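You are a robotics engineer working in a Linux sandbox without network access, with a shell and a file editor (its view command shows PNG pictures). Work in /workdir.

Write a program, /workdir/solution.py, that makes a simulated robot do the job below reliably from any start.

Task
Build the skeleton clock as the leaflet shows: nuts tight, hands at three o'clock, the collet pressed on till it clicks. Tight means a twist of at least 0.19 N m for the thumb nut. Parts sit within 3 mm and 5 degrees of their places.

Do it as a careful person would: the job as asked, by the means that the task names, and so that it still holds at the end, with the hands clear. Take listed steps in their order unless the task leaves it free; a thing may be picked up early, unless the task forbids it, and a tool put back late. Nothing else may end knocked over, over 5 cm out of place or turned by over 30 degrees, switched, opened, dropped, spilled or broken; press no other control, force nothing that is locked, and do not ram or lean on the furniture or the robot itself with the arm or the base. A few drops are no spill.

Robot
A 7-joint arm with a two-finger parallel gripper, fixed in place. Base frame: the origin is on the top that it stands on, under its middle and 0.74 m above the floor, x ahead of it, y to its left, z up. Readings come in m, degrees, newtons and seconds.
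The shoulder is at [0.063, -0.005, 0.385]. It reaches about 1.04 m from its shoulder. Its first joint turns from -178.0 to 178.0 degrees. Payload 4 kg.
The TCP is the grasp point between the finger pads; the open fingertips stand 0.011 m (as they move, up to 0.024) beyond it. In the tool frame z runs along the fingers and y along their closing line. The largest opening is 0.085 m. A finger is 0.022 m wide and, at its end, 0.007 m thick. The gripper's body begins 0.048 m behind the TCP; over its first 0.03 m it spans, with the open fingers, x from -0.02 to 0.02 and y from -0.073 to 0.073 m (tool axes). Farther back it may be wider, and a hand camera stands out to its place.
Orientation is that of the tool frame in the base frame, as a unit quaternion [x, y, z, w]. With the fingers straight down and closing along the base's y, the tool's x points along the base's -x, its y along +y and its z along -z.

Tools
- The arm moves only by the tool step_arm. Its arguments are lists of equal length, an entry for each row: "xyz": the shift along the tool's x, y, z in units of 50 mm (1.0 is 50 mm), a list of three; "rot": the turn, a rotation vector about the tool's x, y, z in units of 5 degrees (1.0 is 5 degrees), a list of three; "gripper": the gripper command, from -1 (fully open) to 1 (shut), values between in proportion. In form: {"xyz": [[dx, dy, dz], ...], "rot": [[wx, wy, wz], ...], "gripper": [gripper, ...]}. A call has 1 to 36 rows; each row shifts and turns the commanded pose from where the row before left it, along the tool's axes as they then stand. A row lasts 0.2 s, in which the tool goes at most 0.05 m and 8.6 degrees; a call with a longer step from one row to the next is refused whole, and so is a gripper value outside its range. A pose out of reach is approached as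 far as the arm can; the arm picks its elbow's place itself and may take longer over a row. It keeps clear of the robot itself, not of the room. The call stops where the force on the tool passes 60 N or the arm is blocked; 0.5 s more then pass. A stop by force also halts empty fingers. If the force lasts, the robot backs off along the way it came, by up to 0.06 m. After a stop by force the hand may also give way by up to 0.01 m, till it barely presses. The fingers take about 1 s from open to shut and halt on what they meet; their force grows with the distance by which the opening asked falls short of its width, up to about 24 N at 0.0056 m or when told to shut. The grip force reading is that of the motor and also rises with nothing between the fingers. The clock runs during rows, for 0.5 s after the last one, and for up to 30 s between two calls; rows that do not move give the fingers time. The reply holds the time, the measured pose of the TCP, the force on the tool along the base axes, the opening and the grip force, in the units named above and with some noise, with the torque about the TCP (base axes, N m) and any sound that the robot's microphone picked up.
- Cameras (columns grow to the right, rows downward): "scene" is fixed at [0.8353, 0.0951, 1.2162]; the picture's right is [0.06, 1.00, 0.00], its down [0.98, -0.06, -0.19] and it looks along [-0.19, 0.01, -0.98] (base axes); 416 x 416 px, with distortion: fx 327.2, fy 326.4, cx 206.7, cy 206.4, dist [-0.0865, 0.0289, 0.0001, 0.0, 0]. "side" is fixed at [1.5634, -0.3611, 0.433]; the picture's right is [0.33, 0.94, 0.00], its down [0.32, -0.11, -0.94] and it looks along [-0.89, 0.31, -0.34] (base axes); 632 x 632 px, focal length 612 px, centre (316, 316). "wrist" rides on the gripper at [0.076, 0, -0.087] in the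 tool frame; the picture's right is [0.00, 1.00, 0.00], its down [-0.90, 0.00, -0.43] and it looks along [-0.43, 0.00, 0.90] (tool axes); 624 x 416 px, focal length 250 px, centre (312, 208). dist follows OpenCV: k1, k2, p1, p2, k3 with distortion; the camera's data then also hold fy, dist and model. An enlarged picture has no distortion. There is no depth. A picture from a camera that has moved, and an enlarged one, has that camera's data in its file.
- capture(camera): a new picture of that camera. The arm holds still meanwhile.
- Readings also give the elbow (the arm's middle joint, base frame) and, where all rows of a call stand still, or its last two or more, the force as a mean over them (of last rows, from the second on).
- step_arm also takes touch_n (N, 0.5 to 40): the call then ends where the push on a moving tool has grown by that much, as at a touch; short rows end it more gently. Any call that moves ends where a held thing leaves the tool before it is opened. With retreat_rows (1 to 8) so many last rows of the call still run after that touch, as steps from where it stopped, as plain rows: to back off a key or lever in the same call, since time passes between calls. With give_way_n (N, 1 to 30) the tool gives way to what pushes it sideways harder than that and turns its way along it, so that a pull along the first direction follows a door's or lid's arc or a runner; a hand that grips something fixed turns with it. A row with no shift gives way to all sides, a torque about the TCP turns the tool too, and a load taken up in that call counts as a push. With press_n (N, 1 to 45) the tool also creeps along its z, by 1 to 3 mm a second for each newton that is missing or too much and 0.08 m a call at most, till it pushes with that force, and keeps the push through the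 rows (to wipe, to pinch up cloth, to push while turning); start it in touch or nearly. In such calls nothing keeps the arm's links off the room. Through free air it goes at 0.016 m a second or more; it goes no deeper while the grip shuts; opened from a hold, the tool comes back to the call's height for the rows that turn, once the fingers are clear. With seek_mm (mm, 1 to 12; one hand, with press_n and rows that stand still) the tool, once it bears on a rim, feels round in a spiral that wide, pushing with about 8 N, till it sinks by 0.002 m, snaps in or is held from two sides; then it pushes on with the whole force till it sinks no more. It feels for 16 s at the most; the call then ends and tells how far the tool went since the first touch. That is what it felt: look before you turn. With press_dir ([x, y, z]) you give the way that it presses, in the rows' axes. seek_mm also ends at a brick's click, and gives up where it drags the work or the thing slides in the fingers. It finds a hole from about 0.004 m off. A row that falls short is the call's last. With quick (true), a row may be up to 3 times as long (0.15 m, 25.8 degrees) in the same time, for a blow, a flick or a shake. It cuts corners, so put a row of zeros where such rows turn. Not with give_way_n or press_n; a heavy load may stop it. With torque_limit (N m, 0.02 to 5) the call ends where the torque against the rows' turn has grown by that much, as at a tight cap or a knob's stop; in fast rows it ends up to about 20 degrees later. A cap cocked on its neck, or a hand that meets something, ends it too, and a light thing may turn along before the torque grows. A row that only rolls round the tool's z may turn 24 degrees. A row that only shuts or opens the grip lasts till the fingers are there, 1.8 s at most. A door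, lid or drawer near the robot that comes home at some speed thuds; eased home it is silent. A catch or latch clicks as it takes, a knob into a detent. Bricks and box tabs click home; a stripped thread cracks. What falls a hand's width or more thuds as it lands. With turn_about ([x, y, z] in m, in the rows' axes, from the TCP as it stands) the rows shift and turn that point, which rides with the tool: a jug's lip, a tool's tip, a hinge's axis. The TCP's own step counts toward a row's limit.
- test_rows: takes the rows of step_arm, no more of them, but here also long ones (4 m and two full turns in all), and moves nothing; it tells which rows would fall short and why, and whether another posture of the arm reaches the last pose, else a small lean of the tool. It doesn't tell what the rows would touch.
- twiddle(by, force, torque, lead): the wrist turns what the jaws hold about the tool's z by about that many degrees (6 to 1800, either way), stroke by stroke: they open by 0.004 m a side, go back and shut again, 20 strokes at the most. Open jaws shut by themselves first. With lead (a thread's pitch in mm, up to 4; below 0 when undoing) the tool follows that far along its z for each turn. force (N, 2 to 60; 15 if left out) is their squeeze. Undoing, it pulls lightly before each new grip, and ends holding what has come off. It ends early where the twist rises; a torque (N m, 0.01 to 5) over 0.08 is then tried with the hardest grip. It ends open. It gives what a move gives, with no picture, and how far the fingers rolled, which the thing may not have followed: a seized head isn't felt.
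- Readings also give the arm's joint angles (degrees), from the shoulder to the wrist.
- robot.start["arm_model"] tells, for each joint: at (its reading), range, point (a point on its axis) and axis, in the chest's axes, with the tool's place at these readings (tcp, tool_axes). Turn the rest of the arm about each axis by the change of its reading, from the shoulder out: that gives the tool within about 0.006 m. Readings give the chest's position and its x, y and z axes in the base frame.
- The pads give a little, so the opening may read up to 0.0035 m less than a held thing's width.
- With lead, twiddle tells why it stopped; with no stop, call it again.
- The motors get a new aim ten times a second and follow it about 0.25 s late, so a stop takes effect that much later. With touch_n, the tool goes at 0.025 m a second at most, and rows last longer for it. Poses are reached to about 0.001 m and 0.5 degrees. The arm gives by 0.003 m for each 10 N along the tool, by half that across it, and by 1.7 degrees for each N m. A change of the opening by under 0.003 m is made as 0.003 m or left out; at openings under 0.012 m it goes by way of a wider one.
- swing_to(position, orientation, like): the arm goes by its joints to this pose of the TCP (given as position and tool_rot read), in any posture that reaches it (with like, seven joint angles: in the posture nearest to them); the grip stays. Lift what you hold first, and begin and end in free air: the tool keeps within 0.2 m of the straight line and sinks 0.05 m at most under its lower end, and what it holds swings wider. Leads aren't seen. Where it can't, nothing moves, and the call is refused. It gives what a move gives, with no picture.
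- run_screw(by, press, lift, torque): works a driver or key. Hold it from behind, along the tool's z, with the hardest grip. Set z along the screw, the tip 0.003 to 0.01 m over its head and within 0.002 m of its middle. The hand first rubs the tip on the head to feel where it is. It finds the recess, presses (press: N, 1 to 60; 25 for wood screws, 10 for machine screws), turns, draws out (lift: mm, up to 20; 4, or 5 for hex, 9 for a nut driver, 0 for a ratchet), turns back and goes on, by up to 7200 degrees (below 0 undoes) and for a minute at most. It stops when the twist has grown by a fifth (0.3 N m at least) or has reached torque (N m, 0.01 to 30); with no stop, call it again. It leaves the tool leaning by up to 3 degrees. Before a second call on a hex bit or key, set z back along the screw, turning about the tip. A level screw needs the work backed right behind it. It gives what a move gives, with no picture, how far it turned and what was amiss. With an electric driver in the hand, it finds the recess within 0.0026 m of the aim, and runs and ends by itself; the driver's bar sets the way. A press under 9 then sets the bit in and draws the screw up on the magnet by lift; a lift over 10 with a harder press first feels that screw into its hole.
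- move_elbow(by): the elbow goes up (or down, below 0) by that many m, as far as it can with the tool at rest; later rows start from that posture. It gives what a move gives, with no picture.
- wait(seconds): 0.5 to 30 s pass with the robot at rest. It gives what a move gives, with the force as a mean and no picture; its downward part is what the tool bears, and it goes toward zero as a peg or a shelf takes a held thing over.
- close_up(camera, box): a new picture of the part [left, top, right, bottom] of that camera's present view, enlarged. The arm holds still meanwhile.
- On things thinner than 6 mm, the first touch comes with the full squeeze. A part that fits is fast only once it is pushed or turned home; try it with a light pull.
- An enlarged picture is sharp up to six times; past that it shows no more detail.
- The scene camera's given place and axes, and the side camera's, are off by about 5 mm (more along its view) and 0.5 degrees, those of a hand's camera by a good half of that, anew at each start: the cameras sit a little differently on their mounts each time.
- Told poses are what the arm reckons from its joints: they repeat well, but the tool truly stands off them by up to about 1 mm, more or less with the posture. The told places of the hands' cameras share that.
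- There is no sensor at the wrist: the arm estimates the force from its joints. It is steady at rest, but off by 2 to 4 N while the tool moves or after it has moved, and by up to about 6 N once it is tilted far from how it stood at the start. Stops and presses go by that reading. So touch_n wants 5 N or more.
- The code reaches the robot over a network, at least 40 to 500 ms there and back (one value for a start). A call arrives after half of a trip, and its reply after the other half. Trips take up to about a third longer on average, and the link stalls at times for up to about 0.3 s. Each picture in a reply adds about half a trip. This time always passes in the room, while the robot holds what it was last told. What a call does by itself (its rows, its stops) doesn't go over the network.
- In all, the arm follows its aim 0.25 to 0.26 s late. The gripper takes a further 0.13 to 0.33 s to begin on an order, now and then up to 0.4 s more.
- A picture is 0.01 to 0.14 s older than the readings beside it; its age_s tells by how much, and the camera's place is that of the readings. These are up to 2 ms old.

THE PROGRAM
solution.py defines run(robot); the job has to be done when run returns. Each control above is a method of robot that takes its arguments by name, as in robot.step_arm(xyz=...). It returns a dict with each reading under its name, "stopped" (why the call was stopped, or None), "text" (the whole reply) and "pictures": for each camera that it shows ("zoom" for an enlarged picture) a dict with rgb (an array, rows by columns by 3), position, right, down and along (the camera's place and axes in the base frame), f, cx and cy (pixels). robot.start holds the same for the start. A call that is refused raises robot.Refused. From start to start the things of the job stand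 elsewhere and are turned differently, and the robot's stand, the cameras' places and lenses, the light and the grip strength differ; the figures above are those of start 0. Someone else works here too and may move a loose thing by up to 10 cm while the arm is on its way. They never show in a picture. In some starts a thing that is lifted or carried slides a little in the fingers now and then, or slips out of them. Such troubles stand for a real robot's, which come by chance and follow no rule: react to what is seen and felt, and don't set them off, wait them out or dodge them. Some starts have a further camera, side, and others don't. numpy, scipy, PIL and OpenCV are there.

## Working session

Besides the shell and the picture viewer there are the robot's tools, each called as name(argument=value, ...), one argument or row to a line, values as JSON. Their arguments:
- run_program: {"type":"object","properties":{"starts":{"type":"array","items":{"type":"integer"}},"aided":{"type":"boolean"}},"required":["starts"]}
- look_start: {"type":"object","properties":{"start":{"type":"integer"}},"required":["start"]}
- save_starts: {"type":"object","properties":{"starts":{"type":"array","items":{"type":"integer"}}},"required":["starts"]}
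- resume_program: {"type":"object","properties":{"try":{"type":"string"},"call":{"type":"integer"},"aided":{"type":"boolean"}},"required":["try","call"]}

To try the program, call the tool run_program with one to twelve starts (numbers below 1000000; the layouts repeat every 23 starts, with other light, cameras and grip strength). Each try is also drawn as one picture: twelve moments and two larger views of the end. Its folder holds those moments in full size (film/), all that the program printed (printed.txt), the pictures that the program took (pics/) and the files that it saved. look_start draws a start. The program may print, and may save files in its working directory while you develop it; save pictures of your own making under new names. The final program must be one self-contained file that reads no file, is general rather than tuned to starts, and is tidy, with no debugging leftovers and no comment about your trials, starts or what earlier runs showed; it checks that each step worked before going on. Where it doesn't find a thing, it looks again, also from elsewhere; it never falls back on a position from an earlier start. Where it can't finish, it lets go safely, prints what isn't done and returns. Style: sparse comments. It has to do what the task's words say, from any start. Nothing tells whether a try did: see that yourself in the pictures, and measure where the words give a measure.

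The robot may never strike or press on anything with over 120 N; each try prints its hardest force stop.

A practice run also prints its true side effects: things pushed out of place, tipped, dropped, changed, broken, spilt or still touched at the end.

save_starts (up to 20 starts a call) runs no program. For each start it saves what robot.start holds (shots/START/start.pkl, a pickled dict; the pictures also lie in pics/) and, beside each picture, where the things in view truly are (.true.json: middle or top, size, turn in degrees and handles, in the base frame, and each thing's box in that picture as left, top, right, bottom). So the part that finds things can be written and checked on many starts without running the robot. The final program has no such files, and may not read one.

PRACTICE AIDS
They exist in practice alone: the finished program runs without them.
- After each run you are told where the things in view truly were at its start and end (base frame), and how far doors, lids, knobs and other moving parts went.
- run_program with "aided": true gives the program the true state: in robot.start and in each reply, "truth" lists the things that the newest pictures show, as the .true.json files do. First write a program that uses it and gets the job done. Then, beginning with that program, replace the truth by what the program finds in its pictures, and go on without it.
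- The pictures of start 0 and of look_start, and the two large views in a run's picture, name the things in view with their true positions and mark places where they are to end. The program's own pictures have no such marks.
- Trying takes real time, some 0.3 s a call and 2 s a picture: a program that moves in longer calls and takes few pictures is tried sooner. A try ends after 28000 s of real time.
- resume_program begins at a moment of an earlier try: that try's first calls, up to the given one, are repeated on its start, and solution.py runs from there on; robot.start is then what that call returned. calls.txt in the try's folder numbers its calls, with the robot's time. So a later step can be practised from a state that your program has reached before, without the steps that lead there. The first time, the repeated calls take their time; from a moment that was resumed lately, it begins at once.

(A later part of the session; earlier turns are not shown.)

```bash
cd /workdir; cat src/a_shapes.py
```

```text
"""Builds the skeleton clock. Lengths are in mm, angles in degrees, poses are 4x4 matrices."""
from collections import Counter, namedtuple
from contextlib import suppress
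from functools import cached_property, lru_cache, partial
from itertools import islice, product, takewhile
from operator import itemgetter

import cv2
import numpy as np
from scipy.spatial import ConvexHull
from scipy.spatial.distance import cdist
from scipy.spatial.transform import Rotation

cv2.setNumThreads(1)
inv, norm = np.linalg.inv, np.linalg.norm
UP = np.array([0.0, 0.0, 1.0])


# ---------------------------------------------------------------- poses

def at(x=0.0, y=0.0, z=0.0):
    T = np.eye(4)
    T[:3, 3] = x, y, z
    return T


def frame(R, p=(0, 0, 0)):
    T = at(*p)
    T[:3, :3] = R
    return T


def hinge(i, j, angle):
    T, c, s = np.eye(4), np.cos(np.radians(angle)), np.sin(np.radians(angle))
    T[i, i], T[i, j], T[j, i], T[j, j] = c, -s, s, c
    return T


def rx(angle):
    return hinge(1, 2, angle)


def ry(angle):
    return hinge(2, 0, angle)


def rz(angle):
    return hinge(0, 1, angle)


def rotor(vector):
    return frame(Rotation.from_rotvec(vector, degrees=True).as_matrix())


def rotvec(T):
    return Rotation.from_matrix(T[:3, :3]).as_rotvec(degrees=True)


def carry(T, points):
    return np.asarray(points) @ T[:3, :3].T + T[:3, 3]


def wrap(angle, period=360):
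    return (angle + period / 2) % period - period / 2


def bearing(v):
    return np.degrees(np.arctan2(v[1], v[0]))


def lean(T):
    return np.degrees(np.arccos(np.clip(T[2, 2], -1, 1)))


def yaw(T):
    return bearing((T[0, 0] + T[1, 1], T[1, 0] - T[0, 1]))


def levelled(T):
    return at(*T[:3, 3]) @ rz(yaw(T))


def midway(A, B):
    return at(*(B[:3, 3] - A[:3, 3]) / 2) @ A @ rotor(rotvec(inv(A) @ B) / 2)


def flat(v):
    return norm(np.asarray(v)[..., :2], axis=-1)


def spaced(a, b, gap, least=1):
    n = max(least, round(norm(np.subtract(b, a)) / gap))
    return a + np.outer((np.arange(n) + 0.5) / n, np.subtract(b, a))


def circle(n):
    angles = (np.arange(n) + 0.5) * 2 * np.pi / n
    return np.c_[np.cos(angles), np.sin(angles), np.zeros(n)]


# ---------------------------------------------------------------- shapes

class Shape:
    """A body of turned and extruded pieces: its edges, its bulk and points on its skin.

    grain is the size of a pixel at which it is searched for, tint weighs log(r, g, b) so that
    its tinted pieces stand out, and period is the turn about z after which it looks the same.
    Plain steel has no tint; gloss is the share of it that may mirror the colours around.
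    """
    SKIN = 0.12

    def __init__(self, grain, tint, period=360, pitch=1.4, gloss=0.2):
        self.grain, self.tint, self.period, self.pitch, self.gloss = grain, tint, period, pitch, gloss
        self.edges, self.walls, self.cloud = np.zeros((0, 8)), np.zeros((0, 5)), np.zeros((0, 4))
        self.tubes, self.blocks = np.zeros((0, 6)), []

    def add_edges(self, points, tangents, pixels=(0, 99)):
        """pixels is the range of pixel sizes at which these edges show."""
        rows = np.c_[points, np.broadcast_to(tangents, points.shape), np.tile(pixels, (len(points), 1))]
        self.edges = np.r_[self.edges, rows]

    def add_loop(self, corners, pixels=(0, 99)):
        for a, b in zip(corners, np.roll(corners, -1, 0)):
            self.add_edges(spaced(a, b, self.pitch), (b - a) / norm(b - a), pixels)

    def add_skin(self, points, tinted):
        self.cloud = np.r_[self.cloud, np.c_[points, np.full(len(points), tinted)]]

    def lathe(self, profile, centre=(0, 0), bore=0.0, tinted=True, teeth=0.0):
        """Adds a turned piece; the profile lists (r, z) from its foot round the outside to its top."""
        e, widest = self.SKIN, max(r for r, z in profile)
        for r, z in profile:
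            if r:
                ring = circle(max(12, round(2 * np.pi * r / self.pitch)))
                self.add_edges(ring * r + (*centre, z), np.cross(UP, ring), (teeth * (r == widest), r / 2.5))
        for (r0, z0), (r1, z1) in zip(profile, profile[1:]):
            for r, z in np.r_[[(r1, z1)], spaced((r0, z0), (r1, z1), self.pitch)]:
                self.add_skin(circle(max(4, round(6 * r / self.pitch))) * r + (*centre, z), tinted)
            if z1 - z0 > 1:
                self.tubes = np.r_[self.tubes, [(*centre, bore and bore + e, min(r0, r1) - e, z0 + e, z1 - e)]]
                if not teeth:
                    heights = spaced((r0, z0), (r1, z1), self.pitch, least=3)
                    self.walls = np.r_[self.walls, [(*centre, z, r, (r1 - r0) / (z1 - z0)) for r, z in heights]]
        return self

    def block(self, outline, z0, z1):
        """Adds the bulk of a convex outline that runs anticlockwise."""
        sides = np.roll(outline, -1, 0) - outline
        out = np.c_[sides[:, 1], -sides[:, 0]] / norm(sides, axis=1)[:, None]
        normals = np.r_[np.c_[out, np.zeros(len(out))], [UP, -UP]]
        self.blocks.append((normals, np.r_[(out * outline).sum(1), z1, -z0] - self.SKIN))
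        return normals[:-2, :2], (out * outline).sum(1)

    def slab(self, outline, z0, z1, tinted=True, seams=()):
        outline = np.array(outline, float)
        normals, offsets = self.block(outline, z0, z1)
        gap = self.pitch
        for i, (a, b) in enumerate(zip(outline, np.roll(outline, -1, 0))):
            for z in (z0, z1):
                self.add_skin(np.r_[[(*a, z)], spaced((*a, z), (*b, z), gap)], tinted)
                if i not in seams:
                    self.add_edges(spaced((*a, z), (*b, z), self.pitch), (*(b - a) / norm(b - a), 0))
        grid = np.mgrid[tuple(slice(a, b, gap) for a, b in zip(outline.min(0), outline.max(0)))].reshape(2, -1).T
        grid = grid[(grid @ normals.T < offsets).all(1)]
        self.add_skin(np.c_[grid, np.full(len(grid), z1)], tinted)
        return self

    def bar(self, a, b, half, z0, z1, tinted=True, seams=(1, 3)):
        a, b = np.array(a, float), np.array(b, float)
        side = np.array([b[1] - a[1], a[0] - b[0]]) * half / norm(b - a)
        return self.slab([a + side, b + side, b - side, a - side], z0, z1, tinted, seams)

    def finish(self):
        """Drops the edges that are buried where two pieces join."""
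        P, e = self.edges[:, :3], 3 * self.SKIN
        x, y, inner, outer, z0, z1 = self.tubes.T
        r = np.hypot(P[:, :1] - x, P[:, 1:2] - y)
        level = (P[:, 2:] > z0 - e) & (P[:, 2:] < z1 + e)
        joined = (level & (r > inner + e) & (r < outer - e) & (r > 0.8 * outer)).any(1)
        for normals, offsets in self.blocks:
            slack = P @ normals.T - offsets
            joined |= (slack[:, :-2] < -e).all(1) & (slack[:, -2:] < e).all(1) & ~self.in_bore(r, level)
        self.edges = self.edges[~joined]
        low, high = self.cloud[:, :3].min(0), self.cloud[:, :3].max(0)
        self.middle, self.painted = (low + high) / 2, self.cloud[self.cloud[:, 3] >= bool(self.tint), :3]
        self.radius = norm(self.cloud[:, :3] - self.middle, axis=1).max()
        return self

    def in_bore(self, r, level):
        return (level & (self.tubes[:, 2] > 0) & (r < self.tubes[:, 2] + 1.2)).any(1)

    def outline(self, eye, pixel):
        """The points and tangents of the edges and silhouettes that show from eye at that pixel size."""
        stride = max(1, round(1.6 * pixel / self.pitch))
        walls = self.walls[self.walls[:, 3] > 2.5 * pixel][::stride]
        edges = self.edges[(self.edges[:, 6] <= pixel) & (pixel < self.edges[:, 7])][::stride]
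        x, y, z, r, slope = walls.T
        cosine = (r + slope * (eye[2] - z)) / np.hypot(eye[0] - x, eye[1] - y)
        spread, toward = np.arccos(np.clip(cosine, -1, 1)), np.arctan2(eye[1] - y, eye[0] - x)
        keep = np.tile(np.abs(cosine) < 0.97, 2)
        angle = np.r_[toward + spread, toward - spread][keep]
        x, y, z, r, slope = np.tile(walls, (2, 1))[keep].T
        rim = np.c_[x + r * np.cos(angle), y + r * np.sin(angle), z]
        along = np.cross(np.c_[np.cos(angle), np.sin(angle), -slope], rim - eye)
        points = np.r_[edges[:, :3], rim]
        tangents = np.r_[edges[:, 3:6], along / norm(along, axis=1)[:, None]]
        shown = ~self.hides(points, eye, pixel)
        return points[shown], tangents[shown]

    def hides(self, P, eye, pixel=0.0):
        D = eye - P + 1e-9
        x, y, inner, outer, z0, z1 = self.tubes[self.tubes[:, 3] > 2 * pixel].T
        qx, qy, dx, dy = P[:, :1] - x, P[:, 1:2] - y, D[:, :1], D[:, 1:2]
        a, b, c = dx * dx + dy * dy, qx * dx + qy * dy, qx * qx + qy * qy
        root = np.sqrt(np.maximum(b * b - a * (c - outer ** 2), 0))
        t0, t1 = (z0 - P[:, 2:]) / D[:, 2:], (z1 - P[:, 2:]) / D[:, 2:]
        lo = np.maximum(np.maximum(np.minimum(t0, t1), 0), (-b - root) / a)
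        hi = np.minimum(np.minimum(np.maximum(t0, t1), 1), (-b + root) / a)
        hidden = ((lo < hi) & (np.maximum((a * lo + 2 * b) * lo, (a * hi + 2 * b) * hi) + c > inner ** 2)).any(1)
        for normals, offsets in self.blocks:
            rate = normals @ D.T + 1e-12
            t = (offsets[:, None] - normals @ P.T) / rate
            hidden |= np.where(rate < 0, t, 0).max(0, initial=0) < np.where(rate > 0, t, 1).min(0, initial=1)
        return hidden


# ---------------------------------------------------------------- the kit

BRASS, BLUE, GREY = (1.0, 0, -1.0), (-1.0, 0, 1.0), (2.0, -4.0, 2.0)
DARK, WHITE = (-0.55,) * 3, (0.8,) * 3
STUDS = [(-58, 90), (58, 90), (-58, -80), (58, -80)]
CENTRE, BARREL, THIRD, ESCAPE, ANCHOR, POST = (0, 0), (0, -44), (23.8, 30.6), (0, 54.8), (0, 90), (0, 140)
SLATE_TOP, PLATE_TOP, TRAY_TOP, PLATE_REST, COLLET_TOP = 16.0, 68.0, 9.0, 21.0, 13.2
TRAY, GEAR_PERIOD = np.array([140, 160]), 72


def sleeve(r, height, mouth=3.1, bevel=0.6):
    return [(mouth, 0), (r - bevel, 0), (r, bevel), (r, height - bevel), (r - bevel, height), (mouth, height)]


def washer(inner, outer, z0, z1):
    return [(inner, z0), (outer, z0), (outer, z1), (inner, z1)]


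def slate_shape():
    s = Shape(7.0, DARK, pitch=2.5)
    right = [(75.5, -99.2), (75.5, 113), (33.4, 167.8), (20.6, 172.6)]
    s.slab(right + [(-x, y) for x, y in right[::-1]], 0, 15.1)
    for spot in STUDS:
        s.lathe([(2.8, 16), (2.8, 67.5)], spot, tinted=False)
        s.lathe([(2.95, 67.5), (2.95, 78), (2, 79)], spot, tinted=False)
    for spot, top in ((CENTRE, 108), (BARREL, 77), (THIRD, 71), (ESCAPE, 71), (ANCHOR, 71), (POST, 68)):
        s.lathe([(1.95, 16), (1.95, top - 1.7), (1, top)], spot, tinted=False)
    return s.lathe([(7.3, 16), (7.3, 34), (0, 34)], POST, tinted=False).finish()


def gear_shape(inner, outer, z, tint, drum=False):
    s = Shape(1.2, tint, GEAR_PERIOD).lathe(sleeve(6, 47), bore=2.3, tinted=False)
    s.lathe(washer(inner, outer + 0.7, z, z + 3), bore=inner, teeth=0.7)
    for angle in range(0, 360, GEAR_PERIOD):
        s.bar(*carry(rz(angle), [(6, 0, 0), (inner, 0, 0)])[:, :2], 1.8, z, z + 3)
    if drum:
        return s.lathe(washer(0, 26.8, 1.3, 13.3)).finish()
    return s.lathe(washer(0, 8.5, z - 7.5, z - 1), tinted=False, teeth=99).finish()


def escape_shape():
    s = gear_shape(14.6, 20, 30.5, None)
    tooth = [(16, 19.5), (23, 19.6), (30, 22), (34, 19.5)]
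    for angle, z in product(range(0, 360, 18), (30.3, 33.8)):
        corners = [carry(rz(angle + a), (r, 0, z)) for a, r in tooth]
        for a, b in zip(corners, corners[1:]):
            s.add_edges(spaced(a, b, s.pitch), (b - a) / norm(b - a), (0, 0.7))
    return s


def anchor_shape():
    s = Shape(1.2, BLUE).lathe(sleeve(6, 47), bore=2.3, tinted=False)
    for side in (-1, 1):
        s.bar((side * 5, -2), (side * 22.7, -8.8), 2.35, 30.5, 33.5)
        s.bar((side * 22.7, -6.8), (side * 22.4, -21.6), 2.3, 30.5, 33.5, seams=(3,))
    return s.finish()


def hand_shape(root, wide, half, tip):
    s = Shape(1.2, BLUE).lathe(sleeve(7, 10), bore=2.3).bar((0, 6.5), (0, root + 2), 1.8, 0, 1.5)
    return s.slab([(0, root), (half, wide), (0, tip), (-half, wide)], 0, 1.5).finish()


def ring_shape():
    s = Shape(3.3, WHITE, pitch=2.0).lathe(washer(50.7, 69, 7.4, 10.5), bore=50.7)
    s.lathe(sleeve(9, 10.2), bore=2.3, tinted=False).lathe(sleeve(7.5, 10.2), BARREL, 2.3, tinted=False)
    for a, b in (((8.5, 0), (50.7, 0)), ((-8.5, 0), (-50.7, 0)), ((0, -8.5), (0, -37))):
        s.bar(a, b, 3, 7.5, 9.5, tinted=False)
    return s.finish()


def plate_shape():
    s = Shape(3.3, BRASS, pitch=2.0)
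    for spot in STUDS:
        s.lathe(washer(4.1, 9, 0, 4), spot, 3.4)
    for spot in (CENTRE, BARREL, THIRD, ESCAPE, ANCHOR):
        s.lathe(washer(2.8, 8.5, 0, 4), spot, 2.6)
    a, b, c, d = STUDS
    for ends in ((a, b), (c, d), (a, c), (b, d)):
        s.bar(*ends, 5.6, 0, 4)
    return s.bar((0, -80), ANCHOR, 6, 0, 4).bar((0, 30.6), (58, 30.6), 6, 0, 4).finish()


def pillar_shape():
    half = [(4.2, 0), (7.9, 0), (7.9, 5.1), (6.4, 5.3), (6.4, 19.8), (7.9, 24)]
    s = Shape(1.0, BRASS, period=0).lathe(half + [(r, 48 - z) for r, z in half[-2::-1]], bore=3.35)
    s.edges = s.edges[np.abs(flat(s.edges) - 6.4) > 0.1]
    return s.finish()


def nut_shape():
    profile = [(3.1, 1), (4.1, 0), (6.1, 0), (6.7, 0.6), *washer(6.7, 12.4, 3, 11.1), (6.1, 11.7), (4.1, 11.7), (3.1, 10.7)]
    return Shape(1.0, BRASS, period=0, pitch=1.0).lathe(profile, bore=3.1).finish()


def bell_shape():
    s = Shape(1.0, None, period=0, gloss=0.65)
    s.lathe([(24, 0), (25.7, 0.5), (25.2, 5), (23, 10.5), (19, 15), (12.5, 18.5), (7, 20)])
    angles = np.radians(np.linspace(2, 74, 44))
    r, z = 25.7 * np.cos(angles) ** 0.87, 20.5 * np.sin(angles) ** 0.87
    s.edges, s.walls = s.edges[s.edges[:, 2] < 1], np.c_[0 * r, 0 * r, z, r, np.gradient(r, z)]
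    return s.lathe([(7, 20), (7, 27.4), (6.35, 28), (3.25, 28)], bore=2.3).finish()


def collet_shape():
    profile = [(3.1, 0), (6.3, 0), (6.9, 0.6), (6.9, 9.2), (6.2, 12.2), (0, COLLET_TOP)]
    return Shape(0.8, BRASS, period=0, pitch=1.0).lathe(profile).finish()


def tray_shape():
    s = Shape(8.0, GREY, period=180, pitch=4.0)
    corners = np.array([(1, -1), (1, 1), (-1, 1), (-1, -1)])
    s.add_loop(np.c_[corners * (TRAY - 6), np.full(4, TRAY_TOP + 0.4)], (0, 3))
    return s.slab(corners * TRAY, 0, TRAY_TOP).finish()


def rack_shape():
    s = Shape(3.3, BRASS, period=180, pitch=2.0)
    for y in (-63, 71):
        s.bar((-72.5, y), (72.5, y), 4, TRAY_TOP, PLATE_REST, seams=())
    return s.finish()


def leaflet_shape():
    s = Shape(12.0, WHITE, pitch=9.0)
    corners = carry(rx(60), [(-214, 0, 0), (214, 0, 0), (214, 304, 0), (-214, 304, 0)])
    s.add_loop(corners)
    for start in np.linspace(corners[0], corners[3], 36):
        s.add_skin(np.linspace(start, start + (428, 0, 0), 50), True)
    return s.finish()


SHAPES = {
    'slate': slate_shape(), 'leaflet': leaflet_shape(), 'tray': tray_shape(), 'rack': rack_shape(),
    'plate': plate_shape(), 'ring': ring_shape(),
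    'barrel': gear_shape(29.5, 35, 13.8, BRASS, drum=True), 'copper gear': gear_shape(24.5, 30, 20.5, BRASS),
    'brass gear': gear_shape(19.5, 25, 25.5, BRASS), 'escape gear': escape_shape(),
    'anchor': anchor_shape(), 'bell': bell_shape(),
    'hour hand': hand_shape(20.9, 27, 6.5, 38), 'minute hand': hand_shape(42.8, 48.9, 3.9, 60),
    'pillar': pillar_shape(), 'nut': nut_shape(), 'collet': collet_shape(),
    'peg': Shape(0.6, None, period=0, pitch=0.7).lathe([(1.9, 0), (1.9, 12.5), (1, 14)]).finish(),
}
```

```bash
cd /workdir; cat src/b_vision.py
```

```text
# ---------------------------------------------------------------- seeing

class Picture:
    """A picture with its camera; blockers are the (shape, pose) pairs known to stand in view."""

    def __init__(self, rgb, f, centre, T, blockers=()):
        self.rgb, self.f, self.centre, self.T, self.blockers = rgb, f, np.array(centre, float), T, list(blockers)
        self.sizes, self.tints, self.claimed = {}, {}, np.zeros(rgb.shape[:2], bool)

    @classmethod
    def taken(cls, shot):
        u, _, v = np.linalg.svd(np.array([shot['right'], shot['down'], shot['along']]).T)
        T = frame(u @ v, 1000 * np.array(shot['position']))
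        return cls(shot['rgb'], shot['f'], (shot['cx'] - 0.5, shot['cy'] - 0.5), T)

    def project(self, points):
        q = (np.asarray(points) - self.T[:3, 3]) @ self.T[:3, :3]
        return q[..., :2] / np.maximum(q[..., 2:], 1) * self.f + self.centre

    def depth(self, points):
        return (np.asarray(points) - self.T[:3, 3]) @ self.T[:3, 2]

    def meet(self, uv, height):
        """Where a pixel's ray comes down to that height."""
        ray = self.T[:3, :3] @ (*(uv - self.centre) / self.f, 1)
        return self.T[:3, 3] + ray * (height - self.T[2, 3]) / min(ray[2], -0.05)

    def value(self, image, points):
        uv = self.project(points)
        u, v = np.round(uv * self.shows(uv)[:, None]).astype(int).T
        return image[v, u] * self.shows(uv)

    def copy(self):
        return Picture(self.rgb, self.f, self.centre, self.T, self.blockers)

    def shows(self, uv, rim=3):
        return ((uv >= rim) & (uv < np.array(self.rgb.shape[1::-1]) - rim - 1)).all(-1)

    def scaled(self, point, grain):
        """The picture shrunk so that a pixel is about grain wide at point."""
        k = min(0, round(3 * np.log2(max(self.depth(point), 30) / self.f / grain)))
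        if k not in self.sizes:
            scale = 2 ** (k / 3)
            rgb = cv2.resize(self.rgb, None, fx=scale, fy=scale, interpolation=cv2.INTER_AREA)
            self.sizes[k] = Picture(rgb, self.f * scale, (self.centre + 0.5) * scale - 0.5, self.T)
            self.sizes[k].blank(self.claimed)
        self.sizes[k].T, self.sizes[k].blockers = self.T, self.blockers
        return self.sizes[k]

    def blank(self, mask):
        if mask.any():
            self.claimed |= cv2.resize(np.uint8(mask), self.rgb.shape[1::-1], interpolation=cv2.INTER_NEAREST) > 0
            for view in self.sizes.values():
                view.blank(self.claimed)

    def claim(self, shape, T):
        """Takes the pixels of a thing that is found out of later searches."""
        view = self.scaled(carry(T, shape.middle), shape.pitch * 0.7)
        self.blank(cv2.dilate(view.stencil(carry(T, shape.cloud[:, :3])), np.ones((5, 5) if shape.pitch < 3 else (2, 2), np.uint8)))

    def claim_hull(self, points):
        hull = cv2.convexHull(np.int32(np.clip(self.project(points), -9999, 9999)))
        self.blank(cv2.fillConvexPoly(np.zeros(self.claimed.shape, np.uint8), hull, 1))

    @cached_property
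    def tone(self):
        """Colours with the shadows lifted and the hues weighed up."""
        tone = cv2.GaussianBlur(16 * np.sqrt(self.rgb + np.float32(10)), (0, 0), 0.8)
        return (1.22 * tone - 0.64 * tone.mean(2, keepdims=True)).astype(np.float32)

    @cached_property
    def green(self):
        """The pixels of the table's green, lit or in shadow."""
        level = np.log(cv2.GaussianBlur(self.rgb, (3, 3), 0.6) + np.float32(8))
        return (level @ np.float32(GREY) < -0.4) & (level[..., 1] > level[..., 0] - 0.03)

    @cached_property
    def coloured(self):
        return np.float32(self.green | (self.tinted(BRASS) > 0.5))

    @property
    def gradients(self):
        return cv2.Sobel(self.tone, -1, 1, 0, scale=1 / 8), cv2.Sobel(self.tone, -1, 0, 1, scale=1 / 8)

    @cached_property
    def field(self):
        """The doubled direction of the edge at each pixel, of length 1 where it is plain."""
        gx, gy = self.gradients
        xx, yy, xy = (gx * gx).sum(2), (gy * gy).sum(2), (gx * gy).sum(2)
        return cv2.GaussianBlur(np.dstack([xx - yy, 2 * xy]) / (xx + yy + 4)[..., None], (0, 0), 0.9)

    def tinted(self, tint):
        if tint not in self.tints:
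            level = np.log(self.rgb + np.float32(8)) @ np.float32(tint)
            free = level[::4, ::4][~self.claimed[::4, ::4]]
            usual = np.percentile(free if len(free) else level, 20 if tint == GREY else 50)
            hued = tint in (BRASS, BLUE)
            self.tints[tint] = np.clip((level - np.clip(usual, -0.2, 0.2) - 0.2) / 0.45, 0, 1) if hued else level - usual
        return self.tints[tint]

    def outline(self, shape, T):
        """The shape's visible edge points, with their pixels and their normals in the picture."""
        eye = self.T[:3, 3]
        points, tangents = shape.outline(carry(inv(T), eye), self.depth(T[:3, 3]) / self.f)
        points = carry(T, points)
        uv = self.project(points)
        step = self.project(points + 0.1 * tangents @ T[:3, :3].T) - uv
        length = norm(step, axis=1)
        keep = self.shows(uv) & (length * self.depth(points) > 0.025 * self.f)
        for other, where in self.blockers:
            if other is not shape or norm(where[:3, 3] - T[:3, 3]) > shape.radius:
                keep[keep] = ~other.hides(carry(inv(where), points[keep]), carry(inv(where), eye))
        return points[keep], uv[keep], step[keep, ::-1] * (-1, 1) / length[keep, None]

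    def nearest_edges(self, uv, normals, spread):
        """For each point, the distance along its normal to the likeliest edge, and a weight."""
        reach = np.arange(-int(3 * spread) - 3, int(3 * spread) + 4)
        line = uv[:, None] + reach[:, None] * normals[:, None]
        aside = normals[:, None, ::-1] * (1, -1)
        profile = sum(cv2.remap(self.tone, np.float32(line + k * aside), None, cv2.INTER_LINEAR,
                                borderMode=cv2.BORDER_REPLICATE) for k in (-1.5, 0, 1.5)) / 3
        slope = norm(profile[:, 2:] - profile[:, :-2], axis=2) / 2
        a, b, c = slope[:, :-2], slope[:, 1:-1], slope[:, 2:]
        peak = (b >= a) & (b > c)
        offset = reach[2:-2] + peak * 0.5 * (a - c) / np.minimum(a - 2 * b + c, -1e-6)
        weight = peak * b * b / (b * b + 4) * np.exp(-0.5 * (offset / spread) ** 2)
        best = np.arange(len(uv)), weight.argmax(1)
        return offset[best], weight[best]

    def stencil(self, points, corner=(0, 0), size=None):
        """The pixels that these skin points cover, in a window of the picture."""
        mask = np.zeros(size or self.rgb.shape[:2], np.uint8)
        u, v = np.round(self.project(points) - corner).astype(int).T
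        inside = (u >= 0) & (v >= 0) & (u < mask.shape[1]) & (v < mask.shape[0])
        mask[v[inside], u[inside]] = 1
        return cv2.morphologyEx(mask, cv2.MORPH_CLOSE, np.ones((3, 3), np.uint8))


def window(image, corner, size):
    (u, v), (h, w) = corner, size
    part = np.zeros((h, w, *image.shape[2:]), image.dtype)
    seen = image[max(v, 0):max(v + h, 0), max(u, 0):max(u + w, 0)]
    part[max(-v, 0):max(-v, 0) + seen.shape[0], max(-u, 0):max(-u, 0) + seen.shape[1]] = seen
    return part


def likeness(view, shape, T, slide):
    """How well the picture shows the shape at T, for each shift of up to slide pixels."""
    points, uv, normals = view.outline(shape, T)
    if len(points) < 12:
        return np.zeros((2 * slide + 1, 2 * slide + 1))
    corner = np.floor(uv.min(0)).astype(int) - 5
    size = tuple(np.ceil(uv.max(0) - corner).astype(int)[::-1] + 6)
    area = corner - slide, np.add(size, 2 * slide)
    pattern = np.zeros((*size, 2), np.float32)
    u, v = np.round(uv - corner).astype(int).T
    pattern[v, u] = np.c_[normals[:, 0] ** 2 - normals[:, 1] ** 2, 2 * normals.prod(1)]
    pattern /= max(pattern.any(2).sum(), 25)
    free = ~window(view.claimed, *area)
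    edges = cv2.matchTemplate(window(view.field, *area) * free[..., None], pattern, cv2.TM_CCORR)
    inside = view.stencil(carry(T, shape.painted), corner, size)
    halo = cv2.dilate(inside, np.ones((11, 11), np.uint8)) - cv2.dilate(inside, np.ones((3, 3), np.uint8))
    inside, halo = (np.float32(mask / max(mask.sum(), 1)) for mask in (inside, halo))
    if shape.tint is None:
        within, around = (cv2.matchTemplate(window(view.coloured, *area), mask, cv2.TM_CCORR) for mask in (inside, halo))
        return 1.3 * edges - np.maximum(within - shape.gloss, 0) + 0.5 * np.maximum(around - within - 0.4, 0)
    contrast = cv2.matchTemplate(window(view.tinted(shape.tint), *area) * free, inside - halo, cv2.TM_CCORR)
    return 0.9 * edges + 0.5 * np.clip(contrast, -1, 1)


def search(picture, shape, poses, reach, coarse=1.0):
    """Slides each pose up to reach across the table; gives (score, pose), best first."""
    found = []
    for T in poses:
        middle = carry(T, shape.middle)
        view = picture.scaled(middle, shape.grain * coarse)
        slide = int(reach * view.f / max(view.depth(middle), 30)) + 1
        scores = likeness(view, shape, T, slide)
        v, u = np.unravel_index(scores.argmax(), scores.shape)
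        moved = view.meet(view.project(middle) + (u - slide, v - slide), middle[2])
        found.append((float(scores[v, u]), at(*moved - middle) @ T))
    return sorted(found, key=lambda pair: -pair[0])


def rate(pictures, shape, T, pixel=None):
    views = [picture.scaled(carry(T, shape.middle), pixel or shape.grain * 0.5) for picture in pictures]
    return float(np.mean([likeness(view, shape, T, 0).max() for view in views]))


def sharpness(pictures, shape, T):
    """How closely the shape's edges lie on those in the pictures."""
    views = [picture.scaled(T[:3, 3], 0.2) for picture in pictures]
    outlines = [(view, *view.outline(shape, T)[1:]) for view in views]
    weights = [view.nearest_edges(uv, normals, 0.9)[1] for view, uv, normals in outlines if len(uv)]
    return np.concatenate([[0], *weights]).mean()


def freedom(shifts, turns, T=np.eye(4)):
    """The motions that a fit may make, by their likely sizes along and about the axes of T."""
    return np.kron(np.eye(2), T[:3, :3]) * np.r_[shifts, np.radians(turns)]


FLAT = freedom((10, 10, 0.01), (0.001, 0.001, 8))
UPRIGHT = freedom((10, 10, 6), (0.05, 0.05, 8))
TIPPED = freedom((10, 10, 0.01), (15, 15, 15))
LOOSE = freedom((10, 10, 8), (15, 15, 15))


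def fit(pictures, shape, T, free, first=None, last=0.25, mount=None):
    """Draws the shape's edges onto those in the pictures, at pixel sizes from first down to last.
    With mount, the freedom of the camera on its mount, the pictures' cameras are corrected too."""
    first = first or shape.grain
    last = min(first, max(last, min(picture.depth(T[:3, 3]) / picture.f for picture in pictures)))
    basis = np.zeros((12, 12))
    basis[:6, :6], basis[6:, 6:] = free, 0 if mount is None else mount
    total = np.zeros(12)
    for pixel in np.geomspace(first, last, 1 + int(np.ceil(np.log2(first / last) - 0.2))):
        for spread in (2.0, 1.3, 1.0):
            middle = carry(T, shape.middle)
            H, b = np.eye(12), -total
            for picture in pictures:
                view = picture.scaled(middle, pixel)
                points, uv, normals = view.outline(shape, T)
                if len(points):
                    offset, weight = view.nearest_edges(uv, normals, spread)
                    R, eye = view.T[:3, :3], view.T[:3, 3]
                    g = np.c_[normals * view.f, -(normals * (uv - view.centre)).sum(1)] @ R.T / view.depth(points)[:, None]
                    J = np.c_[g, np.cross(points - middle, g), -g @ R, -np.cross(points - eye, g) @ R] @ basis
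                    weight = weight / (3 * spread ** 2)
                    H, b = H + J.T @ (J * weight[:, None]), b + J.T @ (weight * offset)
            x = np.linalg.solve(H, b)
            total, step = total + x, basis @ x
            T = at(*middle + step[:3]) @ rotor(np.degrees(step[3:6])) @ at(*-middle) @ T
            if mount is not None:
                for picture in pictures:
                    picture.T = picture.T @ at(*step[6:9]) @ rotor(np.degrees(step[9:]))
    return T


def spins(shape, coarse):
    step = np.degrees(2.5 * shape.grain * coarse / shape.radius)
    return np.arange(0, shape.period, step) if shape.period else [0]


def standing(shape, spot, coarse=1.0):
    """Upright poses at every turn that looks different, with the middle over spot."""
    return [at(*spot) @ rz(a) @ at(*-shape.middle * (1, 1, 0)) for a in spins(shape, coarse)]


def grounded(shape, T):
    """The shape on the ground in the attitude of T, with its middle over the origin."""
    T = frame(T[:3, :3]) @ at(*-shape.middle)
    return at(z=-carry(T, shape.cloud[:, :3])[:, 2].min()) @ T


def tumbled(shape, tilt, spin, count):
    """The shape on the ground in that attitude, facing count ways."""
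    T = grounded(shape, ry(tilt) @ rz(spin))
    return [rz(a) @ T @ rz(-a * (shape.period < 360)) for a in np.linspace(0, 360, max(1, round(count)), endpoint=False)]


@lru_cache(maxsize=None)
def lying_poses(shape):
    """The poses in which the shape lies still on a flat top, other than upright."""
    faces = ConvexHull(shape.cloud[:, :3] - shape.cloud[:, :3].mean(0)).equations
    downs, found = faces[np.argsort(-faces[:, 3]), :3], []
    if shape.period < 360:
        downs = np.c_[flat(downs), 0 * downs[:, 1], downs[:, 2]]
    for i, down in enumerate(downs):
        if down[2] > -0.99 and (downs[:i] @ down < 0.95).all():
            count = min(48, 14 + shape.radius) * (1 if shape.period == 360 else flat(down))
            found += tumbled(shape, np.degrees(np.arccos(-down[2])), -bearing(down), count)
    return np.array(found)


@lru_cache(maxsize=None)
def leaning_poses(shape):
    poses = [T for tilt in range(15, 180, 15) for spin in spins(shape, 9 if shape.period == GEAR_PERIOD else 2.2)
             for T in tumbled(shape, tilt, spin, 20 * np.sin(np.radians(tilt)))]
    heights = np.array([carry(T, shape.middle)[2] for T in poses])
    return np.array(poses)[heights < max(0.55 * shape.radius, heights.min() + 8)]


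def fallen_near(picture, shape, spot, reach):
    """The few likeliest poses of a thing that has fallen over near spot."""
    poses = []
    for attitudes, free, coarse in ((lying_poses, FLAT, 0.9), (leaning_poses, TIPPED, 1.4)):
        rough = []
        for _, T in search(picture, shape, at(*spot) @ attitudes(shape), reach, coarse):
            if len(rough) < 4 and all(T[:3, 2] @ other[:3, 2] < 0.93 for other in rough):
                rough.append(T)
        for T in rough:
            T = fit([picture], shape, T, free, coarse * shape.grain, 0.8 * shape.grain)
            if shape.period == GEAR_PERIOD:
                T = max((T @ rz(a) for a in range(0, GEAR_PERIOD, 4)), key=partial(rate, [picture], shape))
            poses.append(fit([picture], shape, T, TIPPED, 0.6 * shape.grain, 0.5))
    return poses


def stitched(tiles):
    """One picture from enlarged parts of a fixed camera's view."""
    corners = np.array([np.round(-tile.centre) for tile in tiles]).astype(int)
    size = corners.max(0) - corners.min(0) + tiles[0].rgb.shape[1::-1]
    whole = Picture(np.zeros((size[1], size[0], 3), np.uint8), tiles[0].f, -corners.min(0), tiles[0].T)
    for tile in tiles:
        k = tile.f / whole.f
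        back = np.c_[k * np.eye(2), tile.centre - k * whole.centre]
        cv2.warpAffine(tile.rgb, back, tuple(size), whole.rgb, cv2.INTER_LINEAR | cv2.WARP_INVERSE_MAP,
                       cv2.BORDER_TRANSPARENT)
    return whole


def promising(picture, shape, spot, reach):
    """Whether there is anything of the shape's colour around spot that is not yet accounted for."""
    view = picture.scaled(spot, shape.grain)
    if view.depth(spot) < 30:
        return False
    half = int((reach + 3) * view.f / view.depth(spot)) + 1
    area = np.round(view.project(spot + shape.middle[2] * UP)).astype(int) - half, (2 * half, 2 * half)
    if shape.tint is None:
        marks = norm(window(view.field, *area), axis=2) > 0.5
    else:
        marks = window(view.tinted(shape.tint), *area) > (0.8 if shape.tint in (BRASS, BLUE) else 0.3)
    return (marks & ~window(view.claimed, *area)).sum() > 30


def plain(name):
    """The score from which a thing of this kind counts as seen."""
    return 0.6 if SHAPES[name].tint else 0.33


def wrong_end(picture, T):
    """Whether a collet at T shows a dark bore where its dome should be, or the other way round."""
    ray = picture.T[:3, 3] - T[:3, 3]
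    facing = ray @ T[:3, 2] / norm(ray)
    face = np.concatenate([r * circle(6 * r + 1) for r in range(5)]) + (COLLET_TOP - 0.5) * (facing > 0) * UP
    light = picture.value(picture.rgb[..., 0], carry(T, face))
    return abs(facing) > 0.55 and (np.percentile(light, 3) < 0.42 * np.median(light)) == (facing > 0)


def credit(pictures, name, T):
    """The rating of a find, less what speaks against it: having fallen over, a wrong end, or brass where steel should be."""
    shape = SHAPES[name]
    score = rate(pictures, shape, T) - (0.15 if name == 'bell' else 0.04) * (lean(T) > 7)
    if name == 'collet':
        score -= 0.5 * np.mean([wrong_end(picture, T) for picture in pictures])
    if shape.tint is None:
        skin = carry(T, shape.cloud[::9, :3])
        score -= 0.8 * np.mean([picture.value(picture.tinted(BRASS), skin).mean() for picture in pictures])
    return score


def merit(pictures, name, T):
    """How well close pictures from several sides bear a find out; 1 is the least that will do."""
    scores = [credit([picture], name, T) / plain(name) for picture in pictures]
    return 0.21 * (min(scores) + np.mean(scores)) + 1.1 * sharpness(pictures, SHAPES[name], T)


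def likeliest(picture, name, spot, reach, fallen):
    """The score and the pose of what is most like that kind of thing near spot."""
    shape, spot, rated = SHAPES[name], np.array(spot), [(0, None)]
    if not promising(picture, shape, spot, reach):
        return rated[0]
    poses = standing(shape, spot)
    if name == 'leaflet':
        ray = (picture.T[:3, 3] - spot) / norm(picture.T[:3, 3] - spot)
        poses = [T for T in poses if (T @ rx(60))[:3, 2] @ ray > 0.25]
    poses = [fit([picture], shape, T, FLAT, shape.grain, shape.grain / 3)
             for score, T in search(picture, shape, poses, reach + 2)[:2] if score > 0.5 * plain(name)]
    if fallen and shape.radius < 50:
        poses += fallen_near(picture, shape, spot, reach + 2)
    for T in poses:
        in_view = picture.shows(picture.project(carry(T, shape.cloud[::9, :3]))).mean()
        rated.append((credit([picture], name, T) * in_view - 0.1 * (shape.tint is None and lean(T) > 7), T))
    return max(rated, key=itemgetter(0))


def grid_cells(picture, names, centre, radius):
    """Where to look for upright things within radius of centre: (name, spot, reach, weight)."""
    grid = at(centre[0], centre[1], 7) @ rz(bearing(picture.T[:2, 0]))
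    for name in sorted(set(names)):
        reach = int(np.clip(35 * SHAPES[name].grain, 35, 160))
        count = (radius + reach - 1) // (2 * reach)
        for x, y in 2 * reach * (np.indices((2 * count + 1,) * 2).reshape(2, -1).T - count):
            if np.hypot(x, y) < radius + reach:
                yield name, tuple(carry(grid, (x, y, 0))), reach, 1.0


def busy_spots(picture, centre, radius, tint=None):
    """The unclaimed patches of that tint that are richest in corners: (spot, how rich against the richest)."""
    view = picture.scaled(centre, 1.3)
    gx, gy = view.gradients
    counted = ~view.claimed & ~cv2.erode(np.uint8(view.green), np.ones((5, 5), np.uint8)).astype(bool)
    xx, yy, xy = (cv2.GaussianBlur(a.sum(2) * counted, (0, 0), 2) for a in (gx * gx, gy * gy, gx * gy))
    corners = np.sqrt(np.maximum((xx + yy) / 2 - np.hypot((xx - yy) / 2, xy), 0))
    if tint:
        corners *= cv2.dilate(np.float32(view.tinted(tint) > 0.7), np.ones((5, 5), np.uint8))
    busy, peaks = cv2.GaussianBlur(corners * ~view.claimed, (0, 0), 7), []
    while len(peaks) < (3 if tint == BLUE else 6) and busy.max() > (0.3 if tint else 1):
        v, u = np.unravel_index(busy.argmax(), busy.shape)
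        spot = view.meet(np.array([u, v]), 22) - 15 * UP
        if flat(spot - centre) < radius:
            peaks.append((spot, busy[v, u]))
        cv2.circle(busy, (int(u), int(v)), 20, 0, -1)
    return [(spot, richness / peaks[0][1]) for spot, richness in peaks]


def busy_cells(picture, names, centre, radius):
    """Where to look for things however they lie."""
    for name in sorted(set(names)):
        for spot, richness in busy_spots(picture, centre, radius, SHAPES[name].tint):
            yield name, tuple(spot), 24, richness ** (0.2 if SHAPES[name].tint else 1)


def discover(picture, names, cells, surplus, fallen=False):
    """Finds things of these kinds in the cells, the plainest first: (score, name, pose)."""
    def evidence(cell):
        return (cells[cell][0] * cell[3] - plain(cell[0]) - surplus) * np.sqrt(SHAPES[cell[0]].radius)

    cells, names, found = {cell: likeliest(picture, *cell[:3], fallen) for cell in cells}, list(names), []
    while cells and evidence(max(cells, key=evidence)) > 0:
        name = max(cells, key=evidence)[0]
        score, T = cells[max(cells, key=evidence)]
        found.append((score, name, T))
        names.remove(name)
        picture.claim(SHAPES[name], T)
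        for cell, (_, other) in list(cells.items()):
            if cell[0] not in names:
                del cells[cell]
            elif other is not None and flat(other[:, 3] - T[:, 3]) < SHAPES[name].radius + SHAPES[cell[0]].radius + 30:
                cells[cell] = likeliest(picture, *cell[:3], fallen)
    return found


def upright_near(picture, shape, spot, reach):
    coarse = min(1, 2.5 / shape.grain)
    T = search(picture, shape, standing(shape, spot, coarse), reach, coarse)[0][1]
    return fit([picture], shape, T, FLAT, shape.grain * coarse, 0.5)


def triangulate(pictures, shape, T):
    """The pose near T on which views from several sides agree."""
    middle = carry(T, shape.middle)
    A, b = 0.01 * np.eye(3), 0.01 * middle
    for picture in pictures:
        eye = picture.T[:3, 3]
        ray = carry(search(picture, shape, [T], 14, 0.7)[0][1], shape.middle) - eye
        across = np.eye(3) - np.outer(ray, ray) / (ray @ ray)
        A, b = A + across, b + across @ eye
    T = fit(pictures, shape, at(*np.linalg.solve(A, b) - middle) @ T, LOOSE, 0.7 * shape.grain)
    for over in (np.eye(4), rx(180)):
        if lean(T @ over) < np.degrees(1.3 / shape.radius) + 1:
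            T = fit(pictures, shape, levelled(T @ over) @ over, UPRIGHT, 0.5)
    if shape is SHAPES['nut']:
        T = max(T, fit(pictures, shape, T @ at(z=14.1) @ rx(180), UPRIGHT, 0.5), key=partial(sharpness, pictures, shape))
    return T


def register(pictures, shape, guess, mount):
    """The pose of a large flat thing in views from several sides, and the correction to the camera's seat."""
    def attempt(T):
        views = [picture.copy() for picture in pictures]
        T = fit(views, shape, T, FLAT, 2.5, 1.2)
        T = fit(views, shape, T, freedom((10, 10, 0.4), (0.03, 0.03, 5)), 3.0, mount=mount)
        return rate(views, shape, T, 0.7) + rate(views, shape, T), T, inv(pictures[0].T) @ views[0].T

    turns = [guess @ rz(a) for a in (-2, 0, 2)]
    starts = [guess] + [search(picture, shape, turns, 50, 0.3)[0][1] for picture in pictures]
    best = max(map(attempt, starts), key=itemgetter(0))
    return max(best, *(attempt(at(*shift) @ best[1]) for shift in 5 * circle(6)), key=itemgetter(0))[1:]


def table_mask(picture, slate):
    """The pixels of the table's own colour, and those within its outline."""
    view = picture.scaled(slate[:3, 3], 5)
    colour = np.log(view.rgb + np.float32(8))
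    hue = colour - colour.mean(2, keepdims=True)
    uv = view.project(carry(slate, circle(60) * (100, 165, 0) + (0, 36, 0)))
    u, v = np.round(uv[view.shows(uv)]).astype(int).T
    alike = np.uint8(norm(hue - np.median(hue[v, u], axis=0), axis=2) < 0.09)
    alike = cv2.morphologyEx(alike, cv2.MORPH_OPEN, np.ones((5, 5), np.uint8))
    _, labels, stats, _ = cv2.connectedComponentsWithStats(cv2.dilate(alike, np.ones((9, 9), np.uint8)))
    within, areas = np.ones_like(alike), np.r_[0, stats[1:, cv2.CC_STAT_AREA]]
    if len(stats) > 1:
        hull = cv2.convexHull(cv2.findNonZero(np.uint8(areas[labels] > areas.max() / 25)))
        within = cv2.fillConvexPoly(0 * alike, hull, 1)
    return [cv2.resize(mask, picture.rgb.shape[1::-1], interpolation=cv2.INTER_NEAREST) > 0 for mask in (alike & within, within)]
```

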